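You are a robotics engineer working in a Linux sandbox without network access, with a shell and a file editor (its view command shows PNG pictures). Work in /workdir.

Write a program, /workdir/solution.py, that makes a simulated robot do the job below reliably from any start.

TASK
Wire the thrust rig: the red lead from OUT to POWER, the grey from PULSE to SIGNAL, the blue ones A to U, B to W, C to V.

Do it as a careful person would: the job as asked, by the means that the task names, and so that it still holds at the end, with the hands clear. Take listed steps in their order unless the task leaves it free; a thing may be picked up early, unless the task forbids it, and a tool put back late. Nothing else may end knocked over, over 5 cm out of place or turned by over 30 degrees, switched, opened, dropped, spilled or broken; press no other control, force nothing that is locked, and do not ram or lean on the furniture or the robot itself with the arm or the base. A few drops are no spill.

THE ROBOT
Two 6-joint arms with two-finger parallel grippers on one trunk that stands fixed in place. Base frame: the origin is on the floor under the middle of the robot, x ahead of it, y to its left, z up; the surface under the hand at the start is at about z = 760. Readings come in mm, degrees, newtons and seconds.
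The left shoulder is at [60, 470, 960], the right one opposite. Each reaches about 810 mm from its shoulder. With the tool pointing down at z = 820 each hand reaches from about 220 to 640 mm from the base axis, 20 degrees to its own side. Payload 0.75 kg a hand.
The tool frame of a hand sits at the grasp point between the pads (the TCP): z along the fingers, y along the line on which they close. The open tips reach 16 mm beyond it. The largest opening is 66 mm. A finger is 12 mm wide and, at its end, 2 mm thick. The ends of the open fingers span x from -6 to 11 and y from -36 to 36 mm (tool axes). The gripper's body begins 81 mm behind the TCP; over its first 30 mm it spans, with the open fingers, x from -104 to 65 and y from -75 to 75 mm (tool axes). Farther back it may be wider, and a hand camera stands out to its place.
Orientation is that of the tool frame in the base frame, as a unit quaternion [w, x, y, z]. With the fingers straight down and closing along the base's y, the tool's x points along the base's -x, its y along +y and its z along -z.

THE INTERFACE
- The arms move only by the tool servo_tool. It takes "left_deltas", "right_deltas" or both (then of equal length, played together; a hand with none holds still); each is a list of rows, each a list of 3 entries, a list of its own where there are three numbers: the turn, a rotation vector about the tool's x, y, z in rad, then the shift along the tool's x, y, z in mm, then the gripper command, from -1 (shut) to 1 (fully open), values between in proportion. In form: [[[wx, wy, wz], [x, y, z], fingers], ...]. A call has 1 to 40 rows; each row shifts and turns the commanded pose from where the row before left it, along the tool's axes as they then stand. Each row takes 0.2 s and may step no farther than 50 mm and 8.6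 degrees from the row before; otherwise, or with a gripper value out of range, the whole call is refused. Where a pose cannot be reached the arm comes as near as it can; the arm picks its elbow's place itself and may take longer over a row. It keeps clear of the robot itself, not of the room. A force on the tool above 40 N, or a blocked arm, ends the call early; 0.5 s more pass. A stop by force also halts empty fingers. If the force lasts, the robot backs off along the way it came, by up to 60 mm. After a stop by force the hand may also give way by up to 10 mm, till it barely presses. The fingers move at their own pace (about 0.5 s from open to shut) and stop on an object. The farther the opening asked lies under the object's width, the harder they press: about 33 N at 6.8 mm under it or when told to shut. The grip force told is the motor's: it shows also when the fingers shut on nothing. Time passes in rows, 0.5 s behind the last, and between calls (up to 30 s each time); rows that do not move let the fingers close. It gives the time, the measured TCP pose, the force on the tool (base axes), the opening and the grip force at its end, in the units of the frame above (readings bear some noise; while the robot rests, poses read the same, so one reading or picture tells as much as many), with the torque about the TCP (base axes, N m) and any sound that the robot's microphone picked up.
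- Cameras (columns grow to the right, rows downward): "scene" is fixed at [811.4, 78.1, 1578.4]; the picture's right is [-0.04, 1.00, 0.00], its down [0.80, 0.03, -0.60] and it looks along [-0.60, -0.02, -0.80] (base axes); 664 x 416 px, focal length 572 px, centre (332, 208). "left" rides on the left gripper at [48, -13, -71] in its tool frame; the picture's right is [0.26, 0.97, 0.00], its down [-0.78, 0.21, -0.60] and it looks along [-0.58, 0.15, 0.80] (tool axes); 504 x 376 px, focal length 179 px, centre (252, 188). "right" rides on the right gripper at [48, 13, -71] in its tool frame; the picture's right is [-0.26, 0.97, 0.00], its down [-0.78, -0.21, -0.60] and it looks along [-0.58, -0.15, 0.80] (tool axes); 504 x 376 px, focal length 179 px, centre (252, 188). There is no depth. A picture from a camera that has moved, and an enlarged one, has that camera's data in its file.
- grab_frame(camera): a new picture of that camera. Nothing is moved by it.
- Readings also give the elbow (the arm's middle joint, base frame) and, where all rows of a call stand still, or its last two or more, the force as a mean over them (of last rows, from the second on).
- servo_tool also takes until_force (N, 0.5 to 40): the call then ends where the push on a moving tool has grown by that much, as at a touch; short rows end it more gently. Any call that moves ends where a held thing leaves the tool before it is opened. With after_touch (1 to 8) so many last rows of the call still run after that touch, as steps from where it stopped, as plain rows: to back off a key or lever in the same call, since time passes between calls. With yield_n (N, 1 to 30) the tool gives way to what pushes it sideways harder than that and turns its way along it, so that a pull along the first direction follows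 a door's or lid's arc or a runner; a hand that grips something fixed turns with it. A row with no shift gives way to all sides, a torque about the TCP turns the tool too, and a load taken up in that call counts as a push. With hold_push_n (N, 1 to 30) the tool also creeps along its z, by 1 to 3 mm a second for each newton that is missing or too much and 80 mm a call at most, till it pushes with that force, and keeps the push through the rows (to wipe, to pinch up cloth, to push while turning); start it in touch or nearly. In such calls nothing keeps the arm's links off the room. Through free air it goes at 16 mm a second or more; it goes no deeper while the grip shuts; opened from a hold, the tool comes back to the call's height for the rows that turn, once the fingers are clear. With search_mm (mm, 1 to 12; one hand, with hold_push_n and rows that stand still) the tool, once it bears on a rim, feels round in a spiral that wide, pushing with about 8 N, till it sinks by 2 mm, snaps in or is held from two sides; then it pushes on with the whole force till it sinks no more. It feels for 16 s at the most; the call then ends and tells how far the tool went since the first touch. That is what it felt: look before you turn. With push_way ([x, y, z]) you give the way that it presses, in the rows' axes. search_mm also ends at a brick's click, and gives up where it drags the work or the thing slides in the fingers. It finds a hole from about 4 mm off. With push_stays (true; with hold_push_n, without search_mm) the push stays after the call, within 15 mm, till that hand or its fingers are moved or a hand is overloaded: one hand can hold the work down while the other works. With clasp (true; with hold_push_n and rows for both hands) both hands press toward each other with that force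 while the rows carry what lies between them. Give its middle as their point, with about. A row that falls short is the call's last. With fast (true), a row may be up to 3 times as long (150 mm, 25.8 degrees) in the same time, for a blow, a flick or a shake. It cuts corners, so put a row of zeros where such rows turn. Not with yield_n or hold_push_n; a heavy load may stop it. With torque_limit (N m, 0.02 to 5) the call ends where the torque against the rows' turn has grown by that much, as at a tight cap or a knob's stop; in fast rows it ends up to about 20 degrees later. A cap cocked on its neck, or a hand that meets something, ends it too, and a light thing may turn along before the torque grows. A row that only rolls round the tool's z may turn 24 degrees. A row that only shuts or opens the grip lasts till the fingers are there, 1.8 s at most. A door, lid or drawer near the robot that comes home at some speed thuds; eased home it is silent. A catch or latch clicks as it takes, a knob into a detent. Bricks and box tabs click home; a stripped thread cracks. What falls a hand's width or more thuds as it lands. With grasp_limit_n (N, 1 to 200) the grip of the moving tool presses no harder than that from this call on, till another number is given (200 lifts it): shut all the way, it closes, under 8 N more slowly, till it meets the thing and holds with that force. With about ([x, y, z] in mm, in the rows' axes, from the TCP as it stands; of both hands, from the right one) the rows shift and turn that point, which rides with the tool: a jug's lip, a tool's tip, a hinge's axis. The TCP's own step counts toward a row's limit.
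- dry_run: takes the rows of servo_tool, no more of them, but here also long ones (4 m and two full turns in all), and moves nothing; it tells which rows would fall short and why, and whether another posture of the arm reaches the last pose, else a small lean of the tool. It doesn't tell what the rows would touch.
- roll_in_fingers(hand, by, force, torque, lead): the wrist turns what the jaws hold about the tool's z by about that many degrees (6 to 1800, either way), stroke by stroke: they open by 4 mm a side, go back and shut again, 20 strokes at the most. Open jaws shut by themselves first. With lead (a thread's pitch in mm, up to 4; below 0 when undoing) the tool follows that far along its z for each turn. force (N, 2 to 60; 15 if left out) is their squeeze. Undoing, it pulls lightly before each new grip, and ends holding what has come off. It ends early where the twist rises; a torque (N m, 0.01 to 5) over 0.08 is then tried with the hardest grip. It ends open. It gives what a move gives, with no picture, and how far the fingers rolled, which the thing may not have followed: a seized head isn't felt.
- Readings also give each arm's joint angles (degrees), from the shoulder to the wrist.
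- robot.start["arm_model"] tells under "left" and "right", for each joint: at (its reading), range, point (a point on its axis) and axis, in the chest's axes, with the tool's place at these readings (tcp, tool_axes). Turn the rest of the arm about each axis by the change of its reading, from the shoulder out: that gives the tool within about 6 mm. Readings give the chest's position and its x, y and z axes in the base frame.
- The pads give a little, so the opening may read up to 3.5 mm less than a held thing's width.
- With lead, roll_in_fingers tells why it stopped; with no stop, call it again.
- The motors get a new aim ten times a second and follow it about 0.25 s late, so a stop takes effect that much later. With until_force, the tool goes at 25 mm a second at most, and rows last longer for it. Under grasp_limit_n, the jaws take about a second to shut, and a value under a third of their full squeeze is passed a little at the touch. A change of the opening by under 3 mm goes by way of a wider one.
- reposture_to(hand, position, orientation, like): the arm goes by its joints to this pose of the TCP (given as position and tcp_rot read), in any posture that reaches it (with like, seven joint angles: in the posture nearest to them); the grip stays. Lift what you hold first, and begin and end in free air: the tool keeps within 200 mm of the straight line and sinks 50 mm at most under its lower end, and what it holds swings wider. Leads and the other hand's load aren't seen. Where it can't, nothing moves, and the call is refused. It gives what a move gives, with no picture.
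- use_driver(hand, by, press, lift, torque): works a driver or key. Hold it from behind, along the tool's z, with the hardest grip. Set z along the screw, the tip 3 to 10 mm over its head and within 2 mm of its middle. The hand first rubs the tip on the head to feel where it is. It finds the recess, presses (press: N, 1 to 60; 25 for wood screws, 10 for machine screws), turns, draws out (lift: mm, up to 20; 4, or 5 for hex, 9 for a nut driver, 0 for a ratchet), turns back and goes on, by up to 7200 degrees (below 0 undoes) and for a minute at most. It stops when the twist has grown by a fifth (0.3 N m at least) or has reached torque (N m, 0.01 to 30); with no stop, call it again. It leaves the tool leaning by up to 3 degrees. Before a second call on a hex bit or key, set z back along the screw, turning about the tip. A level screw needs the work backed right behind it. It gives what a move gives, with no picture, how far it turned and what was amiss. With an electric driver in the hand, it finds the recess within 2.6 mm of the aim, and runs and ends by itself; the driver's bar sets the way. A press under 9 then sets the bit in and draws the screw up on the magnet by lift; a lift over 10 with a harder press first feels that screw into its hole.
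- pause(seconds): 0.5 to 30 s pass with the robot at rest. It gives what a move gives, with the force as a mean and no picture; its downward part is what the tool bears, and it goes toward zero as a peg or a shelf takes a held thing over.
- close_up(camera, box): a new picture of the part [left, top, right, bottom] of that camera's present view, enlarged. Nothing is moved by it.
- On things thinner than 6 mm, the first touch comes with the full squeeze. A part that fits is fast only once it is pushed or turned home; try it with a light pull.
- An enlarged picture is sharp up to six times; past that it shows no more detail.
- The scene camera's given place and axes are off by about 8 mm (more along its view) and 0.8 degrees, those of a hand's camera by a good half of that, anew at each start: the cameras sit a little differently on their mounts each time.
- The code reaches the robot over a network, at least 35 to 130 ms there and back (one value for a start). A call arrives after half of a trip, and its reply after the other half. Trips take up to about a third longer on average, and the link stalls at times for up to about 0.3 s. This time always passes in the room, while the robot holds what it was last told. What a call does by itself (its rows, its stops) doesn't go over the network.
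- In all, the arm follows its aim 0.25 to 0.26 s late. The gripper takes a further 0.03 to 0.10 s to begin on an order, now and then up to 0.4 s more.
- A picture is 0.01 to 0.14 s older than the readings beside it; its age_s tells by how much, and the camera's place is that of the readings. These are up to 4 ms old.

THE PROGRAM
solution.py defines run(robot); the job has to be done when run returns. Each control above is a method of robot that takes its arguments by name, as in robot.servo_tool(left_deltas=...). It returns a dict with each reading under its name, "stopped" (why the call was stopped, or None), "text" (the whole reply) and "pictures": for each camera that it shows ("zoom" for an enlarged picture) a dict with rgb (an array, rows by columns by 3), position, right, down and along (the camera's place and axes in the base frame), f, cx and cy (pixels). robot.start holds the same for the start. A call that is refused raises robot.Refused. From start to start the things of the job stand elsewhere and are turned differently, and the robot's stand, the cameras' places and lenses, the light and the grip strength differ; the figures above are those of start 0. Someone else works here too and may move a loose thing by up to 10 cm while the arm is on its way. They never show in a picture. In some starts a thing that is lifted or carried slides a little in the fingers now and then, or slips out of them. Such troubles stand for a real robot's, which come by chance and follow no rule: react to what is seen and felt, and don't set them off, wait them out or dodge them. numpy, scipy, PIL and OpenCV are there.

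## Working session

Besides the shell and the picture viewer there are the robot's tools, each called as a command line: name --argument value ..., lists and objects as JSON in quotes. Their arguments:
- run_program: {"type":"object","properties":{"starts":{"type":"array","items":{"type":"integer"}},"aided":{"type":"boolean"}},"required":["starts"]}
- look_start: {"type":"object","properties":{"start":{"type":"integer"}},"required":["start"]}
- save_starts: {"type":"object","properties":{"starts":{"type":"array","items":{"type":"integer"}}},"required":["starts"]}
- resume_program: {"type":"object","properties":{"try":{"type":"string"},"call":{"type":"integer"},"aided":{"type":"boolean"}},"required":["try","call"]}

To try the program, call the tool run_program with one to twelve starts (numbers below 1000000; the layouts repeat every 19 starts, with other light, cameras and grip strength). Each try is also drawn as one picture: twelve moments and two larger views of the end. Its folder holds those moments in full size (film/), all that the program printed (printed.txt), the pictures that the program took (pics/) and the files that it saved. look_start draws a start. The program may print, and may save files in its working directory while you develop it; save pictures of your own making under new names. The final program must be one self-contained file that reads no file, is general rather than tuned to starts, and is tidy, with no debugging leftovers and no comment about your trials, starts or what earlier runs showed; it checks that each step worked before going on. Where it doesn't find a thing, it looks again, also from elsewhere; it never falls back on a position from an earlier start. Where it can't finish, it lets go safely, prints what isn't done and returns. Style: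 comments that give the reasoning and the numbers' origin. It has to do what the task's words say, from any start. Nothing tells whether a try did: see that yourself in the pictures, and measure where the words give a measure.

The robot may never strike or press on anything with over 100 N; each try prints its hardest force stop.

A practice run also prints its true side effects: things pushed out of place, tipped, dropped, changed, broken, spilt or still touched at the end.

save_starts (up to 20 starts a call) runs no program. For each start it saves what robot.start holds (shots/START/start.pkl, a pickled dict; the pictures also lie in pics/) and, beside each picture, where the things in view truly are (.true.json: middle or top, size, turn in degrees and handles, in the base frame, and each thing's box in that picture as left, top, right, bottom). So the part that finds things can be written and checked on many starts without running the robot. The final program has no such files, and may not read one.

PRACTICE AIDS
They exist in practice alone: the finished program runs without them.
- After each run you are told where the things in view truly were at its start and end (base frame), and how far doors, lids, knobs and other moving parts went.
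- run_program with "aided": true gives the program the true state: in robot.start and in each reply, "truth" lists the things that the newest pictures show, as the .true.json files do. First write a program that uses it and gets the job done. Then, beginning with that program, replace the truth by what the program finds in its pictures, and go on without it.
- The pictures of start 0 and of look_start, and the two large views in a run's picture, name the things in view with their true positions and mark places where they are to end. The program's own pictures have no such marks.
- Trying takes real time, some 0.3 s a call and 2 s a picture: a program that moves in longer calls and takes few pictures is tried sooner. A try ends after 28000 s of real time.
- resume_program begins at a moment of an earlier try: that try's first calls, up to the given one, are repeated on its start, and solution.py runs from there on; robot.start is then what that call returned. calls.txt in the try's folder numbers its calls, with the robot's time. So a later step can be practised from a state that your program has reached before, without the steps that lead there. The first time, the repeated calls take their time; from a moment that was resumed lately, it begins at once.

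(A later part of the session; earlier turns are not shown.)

```bash
cd /workdir && cat src/05_dbg.py src/30_rig.py src/40_plug.py
```

```text
import pickle, time, os
import numpy as np
np.set_printoptions(precision=2, suppress=True, linewidth=200)
LOG = []
RADII = []
PIN_STATS = []
KEEP = {}
STATE = {"calls": 0, "clock": 0}
def log(level, *a):
    LOG.append((level, "[%d %.0fs] " % (STATE["calls"], STATE["clock"]) + " ".join("%.2f" % x if isinstance(x, float) else str(x) for x in a)))
def log_reply(r, short):
    STATE["clock"] = r["clock"]
    extra = {k: v for k, v in r.items() if not k.startswith(("left_", "right_", "chest")) and k not in ("clock", "text", "pictures", "truth", "stopped", "stops so far") and "allow" not in k}
    if short or extra: log(1, "REPLY", r["stopped"], extra)
class Spy:
    def __init__(s, robot): s.r = robot; s.start = robot.start; s.Refused = robot.Refused
    def __getattr__(s, n):
        f = getattr(s.r, n)
        def g(**k):
            o = f(**k); STATE["calls"] += 1
            if o.get("truth") and o.get("pictures"): STATE["truth"] = o["truth"]
            return o
        return g
def plain(o):
    if type(o).__name__ == "View":
        return dict(VIEW=1, side=o.arm.side, jpg=cv2.imencode(".jpg", o.rgb, [cv2.IMWRITE_JPEG_QUALITY, 97, cv2.IMWRITE_JPEG_SAMPLING_FACTOR, cv2.IMWRITE_JPEG_SAMPLING_FACTOR_444])[1], **{k: v for k, v in o.__dict__.items() if k in ("nominal_f", "centre", "width", "q", "tcp", "tool", "place", "axes", "f")})
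    if type(o).__name__ == "Plug": return dict(PLUG=1, **{k: plain(v) for k, v in o.__dict__.items() if k != 'mate'})
    if isinstance(o, dict): return {k: plain(v) for k, v in o.items()}
    if isinstance(o, (list, tuple)): return [plain(v) for v in o]
    if isinstance(o, np.ndarray): return o.copy()
    return o
def keep(tag, **k):
    KEEP.setdefault(tag, []).append(plain(dict(k, call=STATE["calls"], truth=STATE.get("truth"))))
def flush():
    open("log.txt", "w").write("\n".join("%d %s" % l for l in LOG))
    pickle.dump(KEEP, open("keep.pkl", "wb"))
# ---------------------------------------------------------------------------------------------------
# The rig, and the calibration of the arms on its rings
# ---------------------------------------------------------------------------------------------------

def ring_shade(rgb, colour):
    """A grey picture in which rings of this colour stand out bright from their box."""
    r, g, b = np.moveaxis(rgb.astype(np.float32), -1, 0)
    return {"red": r - (g + b) / 2, "blue": b - r, "grey": np.minimum(r, b)}[colour]


def ring_match(shade, pixels_per_mm):
    """How well a ring with its hole and a margin of box fits at each pixel (correlation)."""
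    half = int(11 * pixels_per_mm)
    radius = np.hypot(*np.mgrid[-half:half + 1, -half:half + 1]) / pixels_per_mm
    ring = ndimage.gaussian_filter(((radius > HOLE_RADIUS) & (radius < RING_RADIUS)).astype(np.float32), 0.8)
    return np.pad(cv2.matchTemplate(shade, ring, cv2.TM_CCOEFF_NORMED), half)


def peaks(score, least, spacing, most):
    """Rows and columns of the highest local maxima."""
    found = np.argwhere((score > least) & (score == ndimage.maximum_filter(score, spacing)))
    return found[np.argsort(-score[tuple(found.T)])[:most]]


def spot_rings(view):
    """Find the row of sockets with no idea where it is: {name: pixel}. The picture is laid on an upright
    plane ahead, where rings come out round; a ring's name follows from the row's colours and spacing."""
    z, y = np.meshgrid(np.arange(880.0, 700, -1), np.arange(480.0, -480, -1), indexing="ij")
    plane = np.stack([np.full_like(y, 470.0), y, z], -1)
    flat, shown = view.sample(plane), view.inside(view.project(plane), 4)
    spots = {}
    for colour in ("red", "grey", "blue"):
        shade = ring_shade(flat, colour)
        match = np.max([ring_match(shade, scale) for scale in (0.7, 0.85, 1.0, 1.2, 1.45)], 0)
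        contrast = ndimage.gaussian_filter(shade, 4) - ndimage.minimum_filter(ndimage.gaussian_filter(shade, 2), 27)
        spots[colour] = peaks(match * shown * (contrast > 10), 0.5, 15, 30).astype(float)
    best = {}
    for a, b in itertools.permutations(spots["blue"], 2):
        if not (25 < b[1] - a[1] < 70 and abs(b[0] - a[0]) < 15):
            continue
        row = {"A": a, "B": b}
        for name in ("C", "SIGNAL", "POWER", "U", "V", "W", "PULSE", "OUT"):
            colour, along = SOCKETS[name]
            near = sorted(row, key=lambda known: abs(SOCKETS[known][1] - along))[:3]
            slope, guess = np.polyfit([SOCKETS[n][1] - along for n in near], [row[n] for n in near], 1)
            gaps = np.linalg.norm(spots[colour] - guess, axis=1)
            if len(gaps) and gaps.min() < 0.16 * np.linalg.norm(slope) * abs(SOCKETS[near[0]][1] - along):
                row[name] = spots[colour][gaps.argmin()]
        if len(row) > len(best):
            best = row
    return {name: view.project(plane[int(r), int(c)]) for name, (r, c) in best.items()} if len(best) >= 6 else {}


def finger_corners(view):
    """{side: pixel} of the fingertips' corners, which stand out dark against the table."""
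    value = cv2.GaussianBlur(view.rgb.max(2), (0, 0), 1.0)
    grid = np.stack(np.meshgrid(*map(np.arange, value.shape[::-1])), -1)
    corners = {}
    for side in (-1, 1):
        corner, within, beyond = view.project(
            view.fingertip(side) + np.array([[0, 0, 0], [-4, 4 * side, -8], [3, -2 * side, 0]]) @ view.tool.T)
        size = np.linalg.norm(beyond - corner)
        near = np.linalg.norm(grid - corner, axis=2) < 2 * size
        if not view.inside(within) or not near.any():
            continue
        level = (float(value[int(within[1]), int(within[0])]) + np.percentile(value[near], 70)) / 2
        finger = grid[ndimage.binary_opening(near & (value < level))]
        if 0.05 < len(finger) / near.sum() < 0.45:
            out = finger @ unit(beyond - corner)
            found = finger[out > out.max() - 0.8].mean(0)
            if np.linalg.norm(found - corner) < size:
                corners[side] = found
    return corners


class Rig:
    """The rig's place, fitted together with the arms' errors to every ring that has been sighted."""

    # Socket A and the row's turn: anywhere ahead on the table, facing the robot.
    GUESS = np.array([470.0, 0.0, TABLE_Z + SOCKET_HEIGHT, 0.0])
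    SPREAD = np.array([150.0, 150.0, 1.0, 0.5])

    def __init__(self, arms):
        self.arms = arms
        self.state = self.GUESS.copy()
        self.sightings = []

    @property
    def yaw(self):
        return self.state[3]

    @property
    def axes(self):
        """Columns: into the sockets, leftwards along the row, up."""
        return turn(UP * self.yaw)

    @property
    def table(self):
        return self.state[2] - SOCKET_HEIGHT

    def world(self, local):
        return np.asarray(local, float) @ self.axes.T + self.state[:3]

    def local(self, points):
        return (np.asarray(points) - self.state[:3]) @ self.axes

    def socket(self, name):
        return self.world([0, SOCKETS[name][1], 0])

    def measure_ring(self, view, name, reach):
        """The middle of a ring in the front's plane, sought within reach mm of where it should be."""
        middle, face = self.socket(name), self.axes[:, 1:].T
        if not view.inside(view.project(middle), 5) or unit(middle - view.place) @ self.axes[:, 0] < 0.25:
            return None
        steps = np.arange(-reach - 11, reach + 11.1, 0.5)
        grid = middle + np.stack(np.meshgrid(steps, steps), -1) @ face
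        match = ring_match(ring_shade(view.sample(grid), SOCKETS[name][0]), 2.0)
        if match.max() < 0.55:
            return None
        middle = grid[np.unravel_index(match.argmax(), match.shape)]
        angles = np.arange(60) * 6 * DEG
        spokes = np.column_stack([np.cos(angles), np.sin(angles)])
        radii = RING_RADIUS + np.linspace(-2.2, 2.2, 23)
        for _ in range(2):
            points = middle + (spokes @ face)[:, None] * radii[:, None]
            seen = view.sample(points)
            inner, outer = seen[:, :3].mean(1), seen[:, -3:].mean(1)
            ring, box = np.median(inner, 0), np.median(outer, 0)
            contrast = np.linalg.norm(ring - box) + 1e-6
            # Spokes that do not run from the ring's colour into the box's are covered by something.
            clear = ((np.linalg.norm(inner - ring, axis=1) < 0.3 * contrast)
                     & (np.linalg.norm(outer - box, axis=1) < 0.3 * contrast)
                     & view.inside(view.project(points[:, -1])))
            share = np.clip(((seen - box) @ (ring - box) / contrast ** 2 - 0.25) * 2, 0, 1)
            edge = radii[0] + (share.sum(1) - 0.5) * (radii[1] - radii[0])
            design = np.column_stack([spokes, np.ones(len(spokes))])
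            for limit in (0.8, 0.4, 0.3):
                if clear.sum() < 36 or contrast < 15:
                    return None
                circle = np.linalg.lstsq(design[clear], edge[clear], rcond=None)[0]
                clear &= np.abs(design @ circle - edge) < limit + 0.02 * reach
            middle = middle + circle[:2] @ face
        RADII.append(circle[2])  # DBG
        return middle if abs(circle[2] - RING_RADIUS) < 0.7 + 0.03 * reach else None

    def sight(self, view, reach=4.0, names=SOCKETS):
        """Add the rings that a view shows to the fit; returns how many there were."""
        found = {name: self.measure_ring(view, name, reach) for name in names}
        pixels = {name: view.project(middle) for name, middle in found.items() if middle is not None}
        if pixels:
            self.sightings.append((view, pixels, 0.15))
            self.fit()
        return len(pixels)

    def fit(self, rounds=2):
        """Gauss-Newton on the rig's place and both arms' errors, each scaled by its spread."""
        count = len(ARM_SPREAD)
        spread = np.r_[self.SPREAD, ARM_SPREAD, ARM_SPREAD]
        for _ in range(rounds):
            now = np.r_[self.state - self.GUESS, self.arms[0].errors, self.arms[1].errors] / spread
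            normal, pull, self.misses = np.eye(len(now)), -now, []
            for view, pixels, noise in self.sightings:
                rig_part, arm_part, miss = self.linearise(view, pixels)
                jac = np.zeros((len(miss), len(now)))
                first = 4 + count * self.arms.index(view.arm)
                jac[:, :4], jac[:, first:first + count] = rig_part, arm_part
                jac *= spread
                # Besides each ring's own noise, the whole view is off by what the model leaves out.
                wobble = arm_part[:, 18:24] * ([0.1] * 3 + [0.03 * DEG] * 3)
                weight = np.linalg.inv(noise ** 2 * np.eye(len(miss)) + wobble @ wobble.T)
                weight /= np.sqrt(1 + miss @ weight @ miss / (4 * len(miss)))
                normal += jac.T @ weight @ jac
                pull = pull + jac.T @ weight @ miss
                self.misses.append(np.sqrt(np.mean(miss ** 2)) / view.f)
            step = np.linalg.solve(normal, pull) * spread
            self.state += step[:4]
            self.arms[0].errors += step[4:4 + count]
            self.arms[1].errors += step[4 + count:]
        self.cov = np.linalg.inv(normal) * np.outer(spread, spread)  # DBG
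        for view, _, _ in self.sightings:
            view.locate()

    def linearise(self, view, pixels):
        """How a view's rings move with the rig's and the arm's unknowns, and their present misses."""
        view.locate()
        arm = view.arm
        rings = np.array([self.socket(name) if name in SOCKETS else view.fingertip(name) for name in pixels])
        local = (rings - view.place) @ view.axes
        lens = np.zeros((len(rings), 2, 3))
        lens[:, 0, 0] = lens[:, 1, 1] = 1
        lens[:, :, 2] = -local[:, :2] / local[:, 2:]
        lens = lens * (view.f / local[:, 2, None, None]) @ view.axes.T
        _, _, points, directions = arm.chain(arm.true_joints(view.q))
        joints = -lens @ cross(directions, rings[:, None] - points).transpose(0, 2, 1)
        swivel = -lens @ cross(view.tool.T, (rings - view.place)[:, None]).transpose(0, 2, 1)
        shown = view.project(rings)
        arm_part = np.concatenate([joints * term for term in arm.error_terms(view.q)]
                                  + [-lens @ view.tool, swivel, (shown - view.centre)[..., None]], 2)
        rig_part = np.concatenate([lens, lens @ cross(UP, rings - self.state[:3])[..., None]], 2)
        rides_along = [name not in SOCKETS for name in pixels]
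        rig_part[rides_along], arm_part[rides_along, :, :18] = 0, 0
        miss = (np.array(list(pixels.values())) - shown).ravel()
        return rig_part.reshape(len(miss), -1), arm_part.reshape(len(miss), -1), miss
# ---------------------------------------------------------------------------------------------------
# Plugs in pictures
# ---------------------------------------------------------------------------------------------------

# A plug, measured in enlarged pictures. Its frame sits in the middle of the shoulder that comes to lie
# against the box, x along the pin. Behind the square body a round boot leads into the cable.
BODY_LENGTH = 25.0
BODY_HALF = 6.5
BOOT_LENGTH = 9.0
PIN_LENGTH = {"red": 10.5, "grey": 14.5, "blue": 12.5}
PIN_RADIUS = {"red": 3.0, "grey": 1.8, "blue": 2.0}


def plug_solids(length=BODY_LENGTH, half=BODY_HALF, bevel=1.1, boot=BOOT_LENGTH, thick=4.5, thin=2.9):
    """Corner points of the plug's two convex parts, the body and the boot."""
    signs = np.array(list(itertools.product((-1, 1), repeat=3)))
    body = [signs * (np.array([length / 2, half, half]) - bevel * (1 - face)) for face in np.eye(3)]
    around = np.arange(12) * 30 * DEG
    rims = [np.column_stack([np.full(12, x), radius * np.cos(around), radius * np.sin(around)])
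            for x, radius in ((-length, thick), (-length - boot, thin))]
    return np.vstack(body) - [length / 2, 0, 0], np.vstack(rims)


SOLIDS = plug_solids()


def ramp(value, zero, one):
    return np.clip((value - zero) / (one - zero), 0, 1)


def likeness(rgb, colour):
    """From 0 to 1, how much each pixel looks like a lead of this colour. Ratios of the channels are used
    since exposure varies: blue to red is about 0.55 on the wood, 1.05 on grey and over 2 on blue."""
    r, g, b = np.moveaxis(np.log(np.asarray(rgb, np.float32) + 8), -1, 0)
    if colour == "red":
        return ramp(r - g, 0.45, 0.7) * ramp(g - b, 0.55, 0.35)
    if colour == "blue":
        return ramp(b - r, 0.3, 0.55) * ramp(b - g, 0.1, 0.25)
    return (ramp(b - r, -0.33, -0.17) * ramp(b - r, 0.42, 0.28) * ramp(np.abs(g - (r + b) / 2), 0.2, 0.1)
            * ramp(g, np.log(55), np.log(85)))


class Plug:
    """A plug's pose. support is the share of its outline that the pictures bore out."""

    def __init__(self, colour, place, axes, support=0.0):
        self.colour, self.place, self.axes, self.support = colour, np.array(place, float), np.array(axes), support
        self.socket = self.mate = self.cable = None
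        self.traced = False

    def at(self, along):
        return self.place + np.multiply.outer(along, self.axes[:, 0])

    @property
    def middle(self):
        return self.at(-BODY_LENGTH / 2)

    @property
    def tip(self):
        return self.at(PIN_LENGTH[self.colour])

    @property
    def tail(self):
        return self.at(-BODY_LENGTH - BOOT_LENGTH)

    @property
    def heading(self):
        return np.arctan2(self.axes[1, 0], self.axes[0, 0])

    def carried(self, shift, spin):
        return Plug(self.colour, shift + spin @ self.place, spin @ self.axes, self.support)

    def distance(self, points):
        """Roughly how far points are from the plug. Height counts little, as the views leave it unsure."""
        beyond = np.abs((points - self.place) @ self.axes + [16, 0, 0]) - [16, BODY_HALF, BODY_HALF]
        return np.linalg.norm(np.maximum(beyond, 0) * [1, 1, 0.3], axis=-1)

    def outline(self, view):
        """Points every millimetre along the silhouette in a view, and its outward normals in the picture."""
        solids = [solid @ self.axes.T + self.place for solid in SOLIDS]
        hulls = []
        for solid in solids:
            corners = solid[cv2.convexHull(view.project(solid).astype(np.float32), returnPoints=False).ravel()]
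            pixels = view.project(corners)
            sides = np.roll(pixels, -1, 0) - pixels
            hulls.append((corners, pixels, np.linalg.norm(sides, axis=1), unit(sides[:, ::-1] * [1, -1])))
        scale = view.f / max((self.middle - view.place) @ view.axes[:, 2], 10.0)
        points, normals = [], []
        for (corners, _, lengths, outwards), (_, other, _, other_outwards) in zip(hulls, hulls[::-1]):
            ends = np.cumsum(lengths)
            marks = np.arange(scale / 2, min(ends[-1], 200 * scale), scale)
            side = np.searchsorted(ends, marks)
            back = ((ends[side] - marks) / lengths[side])[:, None]
            along = back * corners[side] + (1 - back) * np.roll(corners, -1, 0)[side]
            free = ((view.project(along)[:, None] - other) * other_outwards).sum(2).max(1) > 0.7 * scale
            points.append(along[free])
            normals.append(outwards[side][free])
        return np.vstack(points), np.vstack(normals), scale


def find_edges(view, colour, points, normals, scale, reach):
    """For each outline point, how many mm outwards the plug's colour ends, and how clearly (0 to 1)."""
    steps = np.arange(-reach - 1.2, reach + 1.21, 0.15)
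    pixels = view.project(points)[:, None] + normals[:, None] * (steps * scale)[:, None]
    along = normals[:, None, ::-1] * [1, -1] * 0.35 * scale
    seen = np.mean([cv2.remap(view.rgb, (pixels + k * along).astype(np.float32), None, cv2.INTER_LINEAR,
                              borderMode=cv2.BORDER_REPLICATE) for k in (-1, 0, 1)], 0)
    seen = ndimage.gaussian_filter1d(seen, 1.5, axis=1)
    like = likeness(seen, colour)
    change = np.linalg.norm(np.sqrt(seen[:, 10:-6]) - np.sqrt(seen[:, 6:-10]), axis=2)
    inner, outer = np.maximum(like[:, :-16], like[:, 3:-13]), like[:, 16:]
    strength = change * inner * (1 - (0.6 if colour == "grey" else 0.9) * outer)
    steps = steps[8:-8]
    best = (strength * np.exp(-0.5 * (steps / reach) ** 2)).argmax(1)
    rows = np.arange(len(best))
    near = np.clip(best[:, None] + np.arange(-3, 4), 0, len(steps) - 1)
    weights = strength[rows[:, None], near] ** 2 + 1e-9
    clear = ramp(strength[rows, best], 0.15, 0.6) * view.inside(pixels[:, len(steps) // 2], 3)
    return (steps[near] * weights).sum(1) / weights.sum(1), clear


def fit_plug(guess, views, spread, reaches=(4, 3, 2, 1.5, 1, 1), hidden=None):
    """Pull a plug's outline onto the edges in the views. spread tells how far the guess may be off: along
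    the plug's axes at its middle (mm), then about them (degrees). hidden(view, points) marks covered points."""
    plug = Plug(guess.colour, guess.place, guess.axes)
    stiffness = 1 / (np.array(spread) * ([1] * 3 + [DEG] * 3)) ** 2
    for reach in reaches:
        moved = np.r_[guess.axes.T @ (plug.middle - guess.middle), turn_vector(guess.axes.T @ plug.axes)]
        normal, pull, borne = np.diag(stiffness), -stiffness * moved, []
        for view in views:
            points, normals, scale = plug.outline(view)
            shown = view.inside(view.project(points), 3)
            if hidden:
                shown &= ~hidden(view, points)
            if shown.sum() < 8:
                continue
            points, normals = points[shown], normals[shown]
            offsets, clear = find_edges(view, plug.colour, points, normals, scale, reach)
            slopes = np.column_stack([((view.project(points + 0.1 * axis) - view.project(points)) * normals).sum(1)
                                      for axis in guess.axes.T]) / (0.1 * scale)
            jac = np.hstack([slopes, cross((points - plug.middle) @ guess.axes, slopes)])
            weights = clear / (1 + (offsets / (0.35 * reach)) ** 2) / 0.5 ** 2
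            normal += (jac.T * weights) @ jac
            pull = pull + (jac.T * weights) @ offsets
            borne.extend(clear * (np.abs(offsets) < 0.6))
        step = np.linalg.solve(normal, pull)
        middle = plug.middle + guess.axes @ step[:3]
        plug.axes = turn(guess.axes @ step[3:]) @ plug.axes
        plug.place = middle + plug.axes[:, 0] * BODY_LENGTH / 2
        plug.support = float(np.sum(borne) / max(len(borne), 30))
    return plug


def lying_plug(colour, middle, heading):
    axes = turn(UP * heading)
    return Plug(colour, middle + axes[:, 0] * BODY_LENGTH / 2, axes)


def pin_offset(view, plug, hole, face):
    """How far a held plug's pin is from where it is thought to be, from its silhouette on the socket's ring;
    None where too little of it shows. face: the two directions in the box's front."""
    steps = np.arange(-7.5, 7.6, 0.25)
    flat = np.stack(np.meshgrid(steps, steps), -1).reshape(-1, 2)
    radii = np.linalg.norm(flat, axis=1)
    points = hole + flat[(radii > PIN_RADIUS[plug.colour] + 1.5) & (radii < RING_RADIUS - 0.7)] @ face
    seen = view.sample(points[None])[0]
    eye = (view.place - plug.tip) @ plug.axes
    rays = unit(points - view.place) @ plug.axes
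    between_fingers = np.abs((points - plug.tip) @ plug.axes[:, 1]) < 4.8
    over_body = eye[2] - rays[:, 2] / rays[:, 0] * (eye[0] + PIN_LENGTH[plug.colour]) > BODY_HALF
    shown = between_fingers & over_body
    above = shown & ((points - hole) @ plug.axes[:, 2] > 0)
    if above.sum() < 50:
        return None
    ring = np.median(seen[above], 0)
    # Shade only dims the ring a little; the metal has another hue, or mirrors the dark box.
    other = np.maximum(ramp(np.linalg.norm(unit(seen) - unit(ring), axis=1), 0.1, 0.25),
                       ramp(seen.sum(1) / ring.sum(), 0.65, 0.45))[shown]
    rays, radius = rays[shown], PIN_RADIUS[plug.colour]
    shifts = np.array(list(itertools.product([0], np.arange(-3, 3.1, 0.15), np.arange(-3, 3.1, 0.2))))
    ends = shifts - [radius + 0.3, 0, 0] - eye  # the middle of the pin's rounded end
    along_ray = ends @ rays.T
    back = np.minimum((along_ray * rays[:, 0] - ends[:, :1]) / (1 - rays[:, 0] ** 2), 0)
    gaps = (ends ** 2).sum(1)[:, None] + 2 * back * ends[:, :1] + back ** 2 - (along_ray + back * rays[:, 0]) ** 2
    outside = np.sqrt(np.maximum(gaps, 0)) - radius
    area = ramp(outside, 0.15, -0.15) @ (2 * other - 1) * 0.25 ** 2
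    spill = (np.abs(outside - 0.9) < 0.5) @ other * 0.25 ** 2
    best = np.argmax(area - spill - 0.1 * (shifts ** 2).sum(1))
    PIN_STATS[:] = area[best], spill[best]  # DBG
    return plug.axes @ shifts[best] if area[best] > 3 + 2 * spill[best] else None
```

```bash
cd /workdir && cat src/50_room.py src/60_survey.py
```

```text
# ---------------------------------------------------------------------------------------------------
# The hand's shape and what it must not touch
# ---------------------------------------------------------------------------------------------------

# One hand measured in the other's pictures (tool frame). A finger is a wedge; each row is a section:
# z, its least and greatest x, its thickness. Behind the fingers: their rail, the camera, the housing.
FINGER = np.array([[-72, -20, 20, 28], [-50, -28, 29, 28], [-32, -22, 20, 25], [-12, -14, 16, 16], [16, -2.6, 9.4, 2]])
HAND_BLOCKS = np.array([[[-38, -75, -100], [30, 75, -73]], [[40, -26, -94], [66, 26, -68]],
                        [[-115, -24, -140], [-40, 24, -95]]])
PAD = np.array([3.0, 0.0, 16.0])  # the middle of the fingers' ends

# The boxes as lowest and highest corners in the rig's frame; then the controller's fins, the load cell,
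# the motor, and the back of the table with whatever stands there.
BOXES = np.array([[[0, 205, -40], [68, 285, 30]], [[0, 123, -40], [68, 187, 30]],
                  [[0, -106, -40], [68, 107, 30]], [[0, -264, -40], [68, -125, 30]]], float)
FITTINGS = np.array([[[18, -100, 0], [68, 100, 40]], [[24, -250, 0], [68, -140, 58]],
                     [[20, -252, 0], [68, -205, 92]], [[72, -600, -40], [400, 700, 85]]], float)
PLATFORM = np.array([[[-400, -700, 600], [168, 700, 835]]], float)  # the robot's own, in the base frame
TABLE_FRONT, TABLE_RIGHT = -198.0, -470.0  # its edges in the rig's frame


def finger_section(z):
    """Least x, greatest x and thickness of a finger at these z."""
    return (np.interp(z, FINGER[:, 0], FINGER[:, k]) for k in (1, 2, 3))


def finger_points(opening, side):
    z = np.r_[np.arange(16, -20, -4), np.linspace(-20, -72, 8)]
    front, back, thick = finger_section(z)
    return np.array([np.column_stack([x, side * (opening / 2 + part * thick), z])
                     for x in np.linspace(front, back, 6) for part in (0, 0.5, 1)]).reshape(-1, 3)


@functools.lru_cache(None)
def hand_points(opening):
    """Points all over the hand, closer together than a plug is thick where they could meet one."""
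    blocks = [np.stack(np.meshgrid(*(np.linspace(a, b, int((b - a) / 20) + 2) for a, b in zip(*block))), -1)
              for block in HAND_BLOCKS]
    return np.vstack([finger_points(opening, -1), finger_points(opening, 1)] + [b.reshape(-1, 3) for b in blocks])


def box_distance(points, boxes):
    """From each point to the nearest box; negative inside."""
    beyond = np.maximum(boxes[:, 0] - points[..., None, :], points[..., None, :] - boxes[:, 1])
    return (np.linalg.norm(np.maximum(beyond, 0), axis=-1) + np.minimum(beyond.max(-1), 0)).min(-1)


def behind_fingers(view, margin, sides=(-1, 1)):
    """A mask of the pixels that the fingers cover, margin mm wider all round at their tips."""
    mask = np.zeros(view.rgb.shape[:2], np.uint8)
    for side in sides:
        pixels = view.project(finger_points(view.width, side) @ view.tool.T + view.tcp)
        hull = cv2.convexHull(np.clip(pixels, -9999, 9999).astype(np.int32))
        cv2.fillConvexPoly(mask, hull, 1)
        cv2.polylines(mask, [hull], True, 1, 1 + int(2 * margin * view.f / 100))
    return mask > 0


class Room:
    """The hard things round the work, the plugs that are in included."""

    def __init__(self, rig):
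        self.rig = rig
        self.filled = set()

    def seated_boxes(self):
        plug = np.array([[-BODY_LENGTH - BOOT_LENGTH - 3, -7.5, -7.5], [0, 7.5, 7.5]])
        return np.array([plug + [0, SOCKETS[name][1], 0] for name in self.filled]).reshape(-1, 2, 3)

    def distance(self, points):
        boxes = np.vstack([BOXES, FITTINGS, self.seated_boxes()])
        return np.minimum(box_distance(self.rig.local(points), boxes), box_distance(points, PLATFORM))

    def clearance(self, tcp, tool, opening):
        """The hand's distance from them; behind the fingers, also from what may lie on the table."""
        local = hand_points(round(opening))
        points = local @ tool.T + tcp
        return min(self.distance(points).min(), points[local[:, 2] < -60, 2].min() - self.rig.table - 18)
# ---------------------------------------------------------------------------------------------------
# The leads on the table, from several views
# ---------------------------------------------------------------------------------------------------

COLOURS = ("red", "grey", "blue")
PLUG_COUNT = {"red": 2, "grey": 2, "blue": 6}
CABLE_RADIUS = 1.9
CABLE_LENGTH = 312.0  # from boot to boot, as traced in pictures

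# The space in front of and beside the boxes, cut into cells (rig frame).
GRID_CORNER = np.array([-230.0, -490.0, -SOCKET_HEIGHT - 3.5])
GRID_CELL = np.array([2.0, 2.0, 2.5])
GRID_SHAPE = (150, 510, 34)


def pixel_values(image, pixels):
    return ndimage.map_coordinates(image, pixels.T[::-1], order=1, output=np.float32)


def behind_boxes(eye, points):
    """Which points (rig frame) one of the boxes hides from the eye."""
    with np.errstate(divide="ignore", invalid="ignore"):
        crossings = (BOXES + [[-2], [2]] - eye) / (points - eye)[:, None, None]
    enters, leaves = crossings.min(2).max(2), crossings.max(2).min(2)
    return ((enters < leaves) & (enters < 1)).any(1)


def carve(rig, views):
    """For each colour, how surely each cell holds a lead: all views that see the cell have to agree. That
    removes glare and whatever else only looks like a lead from one side."""
    pictures = []
    for view in views:
        free = ~behind_fingers(view, 2.0)
        red, grey, blue = (likeness(view.rgb, colour) * free for colour in COLOURS)
        # The varnish's sheen is greyish too, but stays warmer than a lead until its red channel is full.
        r, _, b = np.moveaxis(view.rgb.astype(np.float32), -1, 0)
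        grey *= ramp((b + 8) / (r + 8), 0.78, 0.88) * ramp(r, 251, 243)
        pictures.append(np.dstack([red, grey, blue, free]).astype(np.float32))
    count = np.zeros(GRID_SHAPE, np.float32)
    for view, picture in zip(views, pictures):
        lens = np.array([[view.f, 0, view.centre[0]], [0, view.f, view.centre[1]], [0, 0, 1]]) @ view.axes.T
        any_colour = picture[..., :3].max(2)
        for level in range(GRID_SHAPE[2]):
            corner = rig.world(GRID_CORNER + GRID_CELL * [0, 0, level]) - view.place
            to_picture = lens @ np.column_stack([rig.axes[:, 1] * GRID_CELL[1], rig.axes[:, 0] * GRID_CELL[0], corner])
            count[..., level] += cv2.warpPerspective(any_colour, to_picture, GRID_SHAPE[1::-1],
                                                     flags=cv2.INTER_LINEAR | cv2.WARP_INVERSE_MAP)
    cells = np.argwhere(count > 1.0)
    cells = cells[box_distance(GRID_CORNER + cells * GRID_CELL, BOXES) > 2]
    local = GRID_CORNER + cells * GRID_CELL
    points = rig.world(local)
    yes, no = np.zeros((3, len(cells))), np.zeros((3, len(cells)))
    for view, picture in zip(views, pictures):
        pixels = view.project(points)
        *likes, seen = (pixel_values(picture[..., k], pixels) for k in range(4))
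        weight = ramp(np.linalg.norm(points - view.place, axis=1), 560, 480)
        beside = local[:, 0] > -2
        weight[beside] *= ~behind_boxes(rig.local(view.place), local[beside])
        yes += weight * likes
        no += weight * (seen - np.maximum(likes, 0.8 * np.max(likes, 0)))  # another lead may lie in front
    # Grey cannot be told from the boxes' tops, nor from the floor beyond the table's edge.
    yes[1] *= (box_distance(local * [1, 1, 0], BOXES) > 4) & (local[:, 0] > TABLE_FRONT) & (local[:, 1] > -120)
    volumes = np.zeros((3,) + GRID_SHAPE, np.float32)
    volumes[(slice(None),) + tuple(cells.T)] = ramp(yes / (yes + no + 1e-6), 0.55, 0.9) * ramp(yes, 1.2, 2.0)
    return dict(zip(COLOURS, volumes))


def centre_points(volume):
    """Points about 3 mm apart along the middle of whatever fills the volume (rig frame)."""
    blur = (0.7, 0.7, 1.2)
    smooth = ndimage.gaussian_filter(volume, blur, mode="constant")
    ridge = (smooth > 0.25) & (smooth >= ndimage.maximum_filter(smooth, (1, 1, 5)))
    cells = np.argwhere(ridge & (smooth > 0.8 * ndimage.maximum_filter(smooth, (3, 3, 5))))
    cells = cells[np.argsort(-smooth[tuple(cells.T)])]
    around = np.array(list(itertools.product((-1, 0, 1), (-1, 0, 1), range(-2, 3))))
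    near = np.clip(cells[:, None] + around, 0, np.array(GRID_SHAPE) - 1)
    weights = smooth[tuple(np.moveaxis(near, -1, 0))] ** 2
    points = GRID_CORNER + GRID_CELL * (near * weights[..., None]).sum(1) / weights.sum(1, keepdims=True)
    kept = np.ones(len(points), bool)
    for k, crowd in enumerate(cKDTree(points * [1, 1, 0.5]).query_ball_point(points * [1, 1, 0.5], 2.4)):
        if kept[k]:
            kept[crowd] = False
            kept[k] = True
    return points[kept]


def plug_pattern():
    """Places round a level plug's middle, with weights: for the body and the boot, against what is round."""
    parts = ((1.0, (-10, -6, -2, 2, 6, 10), (-4.5, 0, 4.5)), (0.2, (-15, -17), (-2, 0, 2)),
             (0.3, (-19, -22, -25, -28, -31), (0,)), (-0.25, (-10, -5, 0, 5, 10), (-9.5, 9.5)),
             (-0.15, (-18, -22), (-7, 7)), (-0.25, (16, 19), (-5, -3, 3, 5)), (-0.15, (19, 22, 25, 28, 31), (0,)))
    return np.array([(x, y, 0, weight / len(xs) / len(ys)) for weight, xs, ys in parts for x in xs for y in ys])


def plug_guesses(volume):
    """Middles (rig frame) and headings of what is as thick as a plug and shaped like one, best first."""
    cells = np.argwhere(ndimage.uniform_filter(volume, (5, 5, 1)) > 0.7)
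    cells = cells[(cells[:, 2] >= 4) & (cells[:, 2] % 2 == 0)]  # level 4 is the middle of a lying plug
    pattern, headings = plug_pattern(), np.arange(36) * 10 * DEG
    scores = np.zeros((len(cells), len(headings)))
    for k, heading in enumerate(headings):
        places = cells[:, None] + pattern[:, :3] @ turn(UP * heading).T / GRID_CELL
        scores[:, k] = ndimage.map_coordinates(volume, places.T, order=1).T @ pattern[:, 3] - 0.006 * cells[:, 2]
    middles, best, guesses = GRID_CORNER + cells * GRID_CELL, scores.max(1), []
    while len(guesses) < 12 and len(best) and best.max() > 0.85:
        k = best.argmax()
        guesses.append((middles[k], headings[scores[k].argmax()], best[k]))
        offsets = np.abs((middles - middles[k]) @ turn(UP * guesses[-1][1]))
        best[(offsets[:, 0] < 22) & (offsets[:, 1] < 11) & (offsets[:, 2] < 21)] = 0
    return guesses


def trace_cables(points, plugs):
    """The smoothest way along the points from each plug's boot to each other's: {(i, j): (cost, path)};
    (i, i) is as much of a plug's cable as can be followed safely. The search runs over links between points,
    so that it can charge for the bend from link to link and go straight on where cables cross."""
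    ends = np.array([plug.at(-BODY_LENGTH - np.array([1.0, BOOT_LENGTH])) for plug in plugs]).reshape(-1, 3)
    nodes = np.vstack([ends, points])
    flat = nodes * [1, 1, 0.6]  # heights are less sure than places
    tree = cKDTree(flat)
    links = tree.query_pairs(24.0, output_type="ndarray")
    links = links[((links >= len(ends)) | (links % 2 == 1)).all(1)]
    links = links[np.linalg.norm(flat[links[:, 0]] - flat[links[:, 1]], axis=1) > 5]
    links = np.vstack([np.arange(len(ends)).reshape(-1, 2), links])
    lengths = np.linalg.norm(flat[links[:, 0]] - flat[links[:, 1]], axis=1)
    astray = ramp(tree.query(np.linspace(flat[links[:, 0]], flat[links[:, 1]], 7)[1:-1])[0], 1.8, 3.2).mean(0)
    astray[:len(plugs)] = 0
    costs = lengths * (0.01 + 0.8 * astray) + 0.4 * np.maximum(lengths - 11, 0)
    reverse = len(links)
    links, costs = np.vstack([links, links[:, ::-1]]), np.tile(costs, 2)
    ways = unit(flat[links[:, 1]] - flat[links[:, 0]])
    leaves, reaches = (sparse.csr_matrix((np.ones(len(links)), (np.arange(len(links)), links[:, k])),
                                         shape=(len(links), len(nodes))) for k in (0, 1))
    before, after = (reaches @ leaves.T).nonzero()
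    bends = np.arccos(np.clip((ways[before] * ways[after]).sum(1), -1, 1))
    gentle = bends < 75 * DEG
    graph = sparse.csr_matrix(((costs[after] + 12 * bends ** 2)[gentle], (before[gentle], after[gentle])),
                              shape=(len(links),) * 2)
    totals, previous = csgraph.dijkstra(graph, indices=np.arange(len(plugs)), return_predecessors=True)
    traces = {}
    for i, j in itertools.product(range(len(plugs)), repeat=2):
        farthest = np.argmax(np.linalg.norm(nodes[links[:, 0]] - plugs[i].tail, axis=1) * (totals[i] < 20))
        link = last = farthest if i == j else reverse + j
        path = []
        while previous[i, link] >= 0:
            path.append(nodes[links[link, 0]])
            link = previous[i, link]
        if len(path) > 2:
            traces[i, j] = totals[i, last], np.array(path[::-1])
    return traces


def path_lengths(path):
    return np.r_[0, np.cumsum(np.linalg.norm(np.diff(path, axis=0), axis=1))]


def pairings(items):
    """All ways to pair the items off; of an odd number, one stays single."""
    if len(items) < 2:
        return [[]]
    ways = [[(items[0], mate)] + rest for mate in items[1:] for rest in pairings([k for k in items[1:] if k != mate])]
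    return ways + (pairings(items[1:]) if len(items) % 2 else [])


def resample(path, along=None):
    """The points at these distances along a path; by default one every 3 mm."""
    lengths = path_lengths(path)
    along = np.linspace(0, lengths[-1], int(lengths[-1] / 3) + 1) if along is None else along
    return np.stack([np.interp(along, lengths, path[:, k]) for k in range(3)], -1)


class Survey:
    """What lies where. plugs: all that were found, each with its socket, its mate and its cable's path as
    far as it has them. points: places along all cables."""

    def __init__(self, rig, views, filled):
        self.rig, self.views, self.plugs = rig, views, []
        self.clouds = {}  # DBG
        masks = {view: behind_fingers(view, 2.0) for view in views}
        self.hidden = lambda view, points: ((pixel_values(masks[view], view.project(points)) > 0)
                                            | behind_boxes(rig.local(view.place), rig.local(points) - [3, 0, 0]))
        points = []
        for colour, volume in carve(rig, views).items():
            plugs = self.find_plugs(colour, volume, filled)
            cloud = rig.world(centre_points(volume))
            self.clouds[colour] = cloud  # DBG
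            if plugs:
                cloud = cloud[np.min([plug.distance(cloud) for plug in plugs], 0) > 2]
                self.pair(plugs, cloud)
            points += [plug.cable for k, plug in enumerate(plugs) if plug.mate not in plugs[:k]]
            # The cloud has phantoms between parallel cables, so it counts only if the traces are not complete.
            if sum(plug.traced for plug in plugs) < PLUG_COUNT[colour]:
                points.append(cloud[cKDTree(np.vstack(points + [np.zeros(3)])).query(cloud)[0] > 5])
            self.plugs += plugs
        self.points = np.vstack(points)

    def fit(self, guess, spread):
        views = sorted(self.views, key=lambda view: np.linalg.norm(view.place - guess.middle))[:5]
        return fit_plug(guess, views, spread, (3, 2, 2, 1.5, 1.5), self.hidden)

    def find_plugs(self, colour, volume, filled):
        rig, plugs = self.rig, []
        for name in (name for name in SOCKETS if name in filled and SOCKETS[name][0] == colour):
            core = np.array([[x, SOCKETS[name][1] + y, 0] for x in (-6, -10, -14, -18, -22) for y in (-4, 0, 4)])
            share = ndimage.map_coordinates(volume, ((core - GRID_CORNER) / GRID_CELL).T, order=1).mean()
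            if share > 0.3:
                plugs.append(Plug(colour, rig.socket(name), rig.axes, share))
                plugs[-1].socket = name
        loose = []
        for middle, heading, score in plug_guesses(volume):
            plug = self.fit(lying_plug(colour, rig.world(middle), heading + rig.yaw), [3, 3, 4, 5, 8, 10])
            support = plug.support
            if plug.middle[2] < rig.table + BODY_HALF + 2 and np.abs(plug.axes[2, :2]).max() < 9 * DEG:
                # As good as flat on the table, which is surer than what the pictures say of height and tilt.
                plug = lying_plug(colour, np.r_[plug.middle[:2], rig.table + BODY_HALF], plug.heading)
            plug.support = support
            plug.score = score  # DBG
            loose.append(plug)
        for plug in sorted(loose, key=lambda plug: -plug.support):
            if plug.support > 0.3 and all(np.linalg.norm(plug.middle - other.middle) > 11 for other in plugs):
                plugs.append(plug)
        self.rejected = getattr(self, "rejected", []) + [p for p in loose if p not in plugs[:PLUG_COUNT[colour]]]  # DBG
        return plugs[:PLUG_COUNT[colour]]

    def pair(self, plugs, points):
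        """Which plugs share a cable: the pairing whose traces are smooth, as long as a cable, and leave no
        cable over. Plugs that were put in as a pair are taken to be one unless the pictures clearly object."""
        traces = trace_cables(points, plugs)

        def cost(pairing):
            total, gaps = 0.0, np.full(len(points), np.inf)
            for i, j in pairing:
                total -= 100 * ((plugs[i].socket, plugs[j].socket) in LEADS)
                if (i, j) not in traces:
                    total += 200
                    continue
                bends, path = traces[i, j]
                total += min(bends + 12 * np.log1p(((path_lengths(path)[-1] - CABLE_LENGTH) / 12) ** 2), 200)
                gaps = np.minimum(gaps, cKDTree(path).query(points)[0])
            return total + 0.5 * (gaps > 9).sum()

        ranked = sorted(pairings(list(range(len(plugs)))), key=cost)
        self.margin = cost(ranked[1]) - cost(ranked[0]) if len(ranked) > 1 else np.inf  # DBG
        mates = dict(ranked[0] + [pair[::-1] for pair in ranked[0]])
        for k, plug in enumerate(plugs):
            plug.mate = plugs[mates[k]] if k in mates else None
            plug.cable = resample(traces.get((k, mates.get(k)), traces.get((k, k), (0, plug.tail[None])))[1])
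            plug.traced = (k, mates.get(k)) in traces and abs(path_lengths(plug.cable)[-1] - CABLE_LENGTH) < 30
            plug.bends = traces.get((k, mates.get(k)), [0])[0]  # DBG
```

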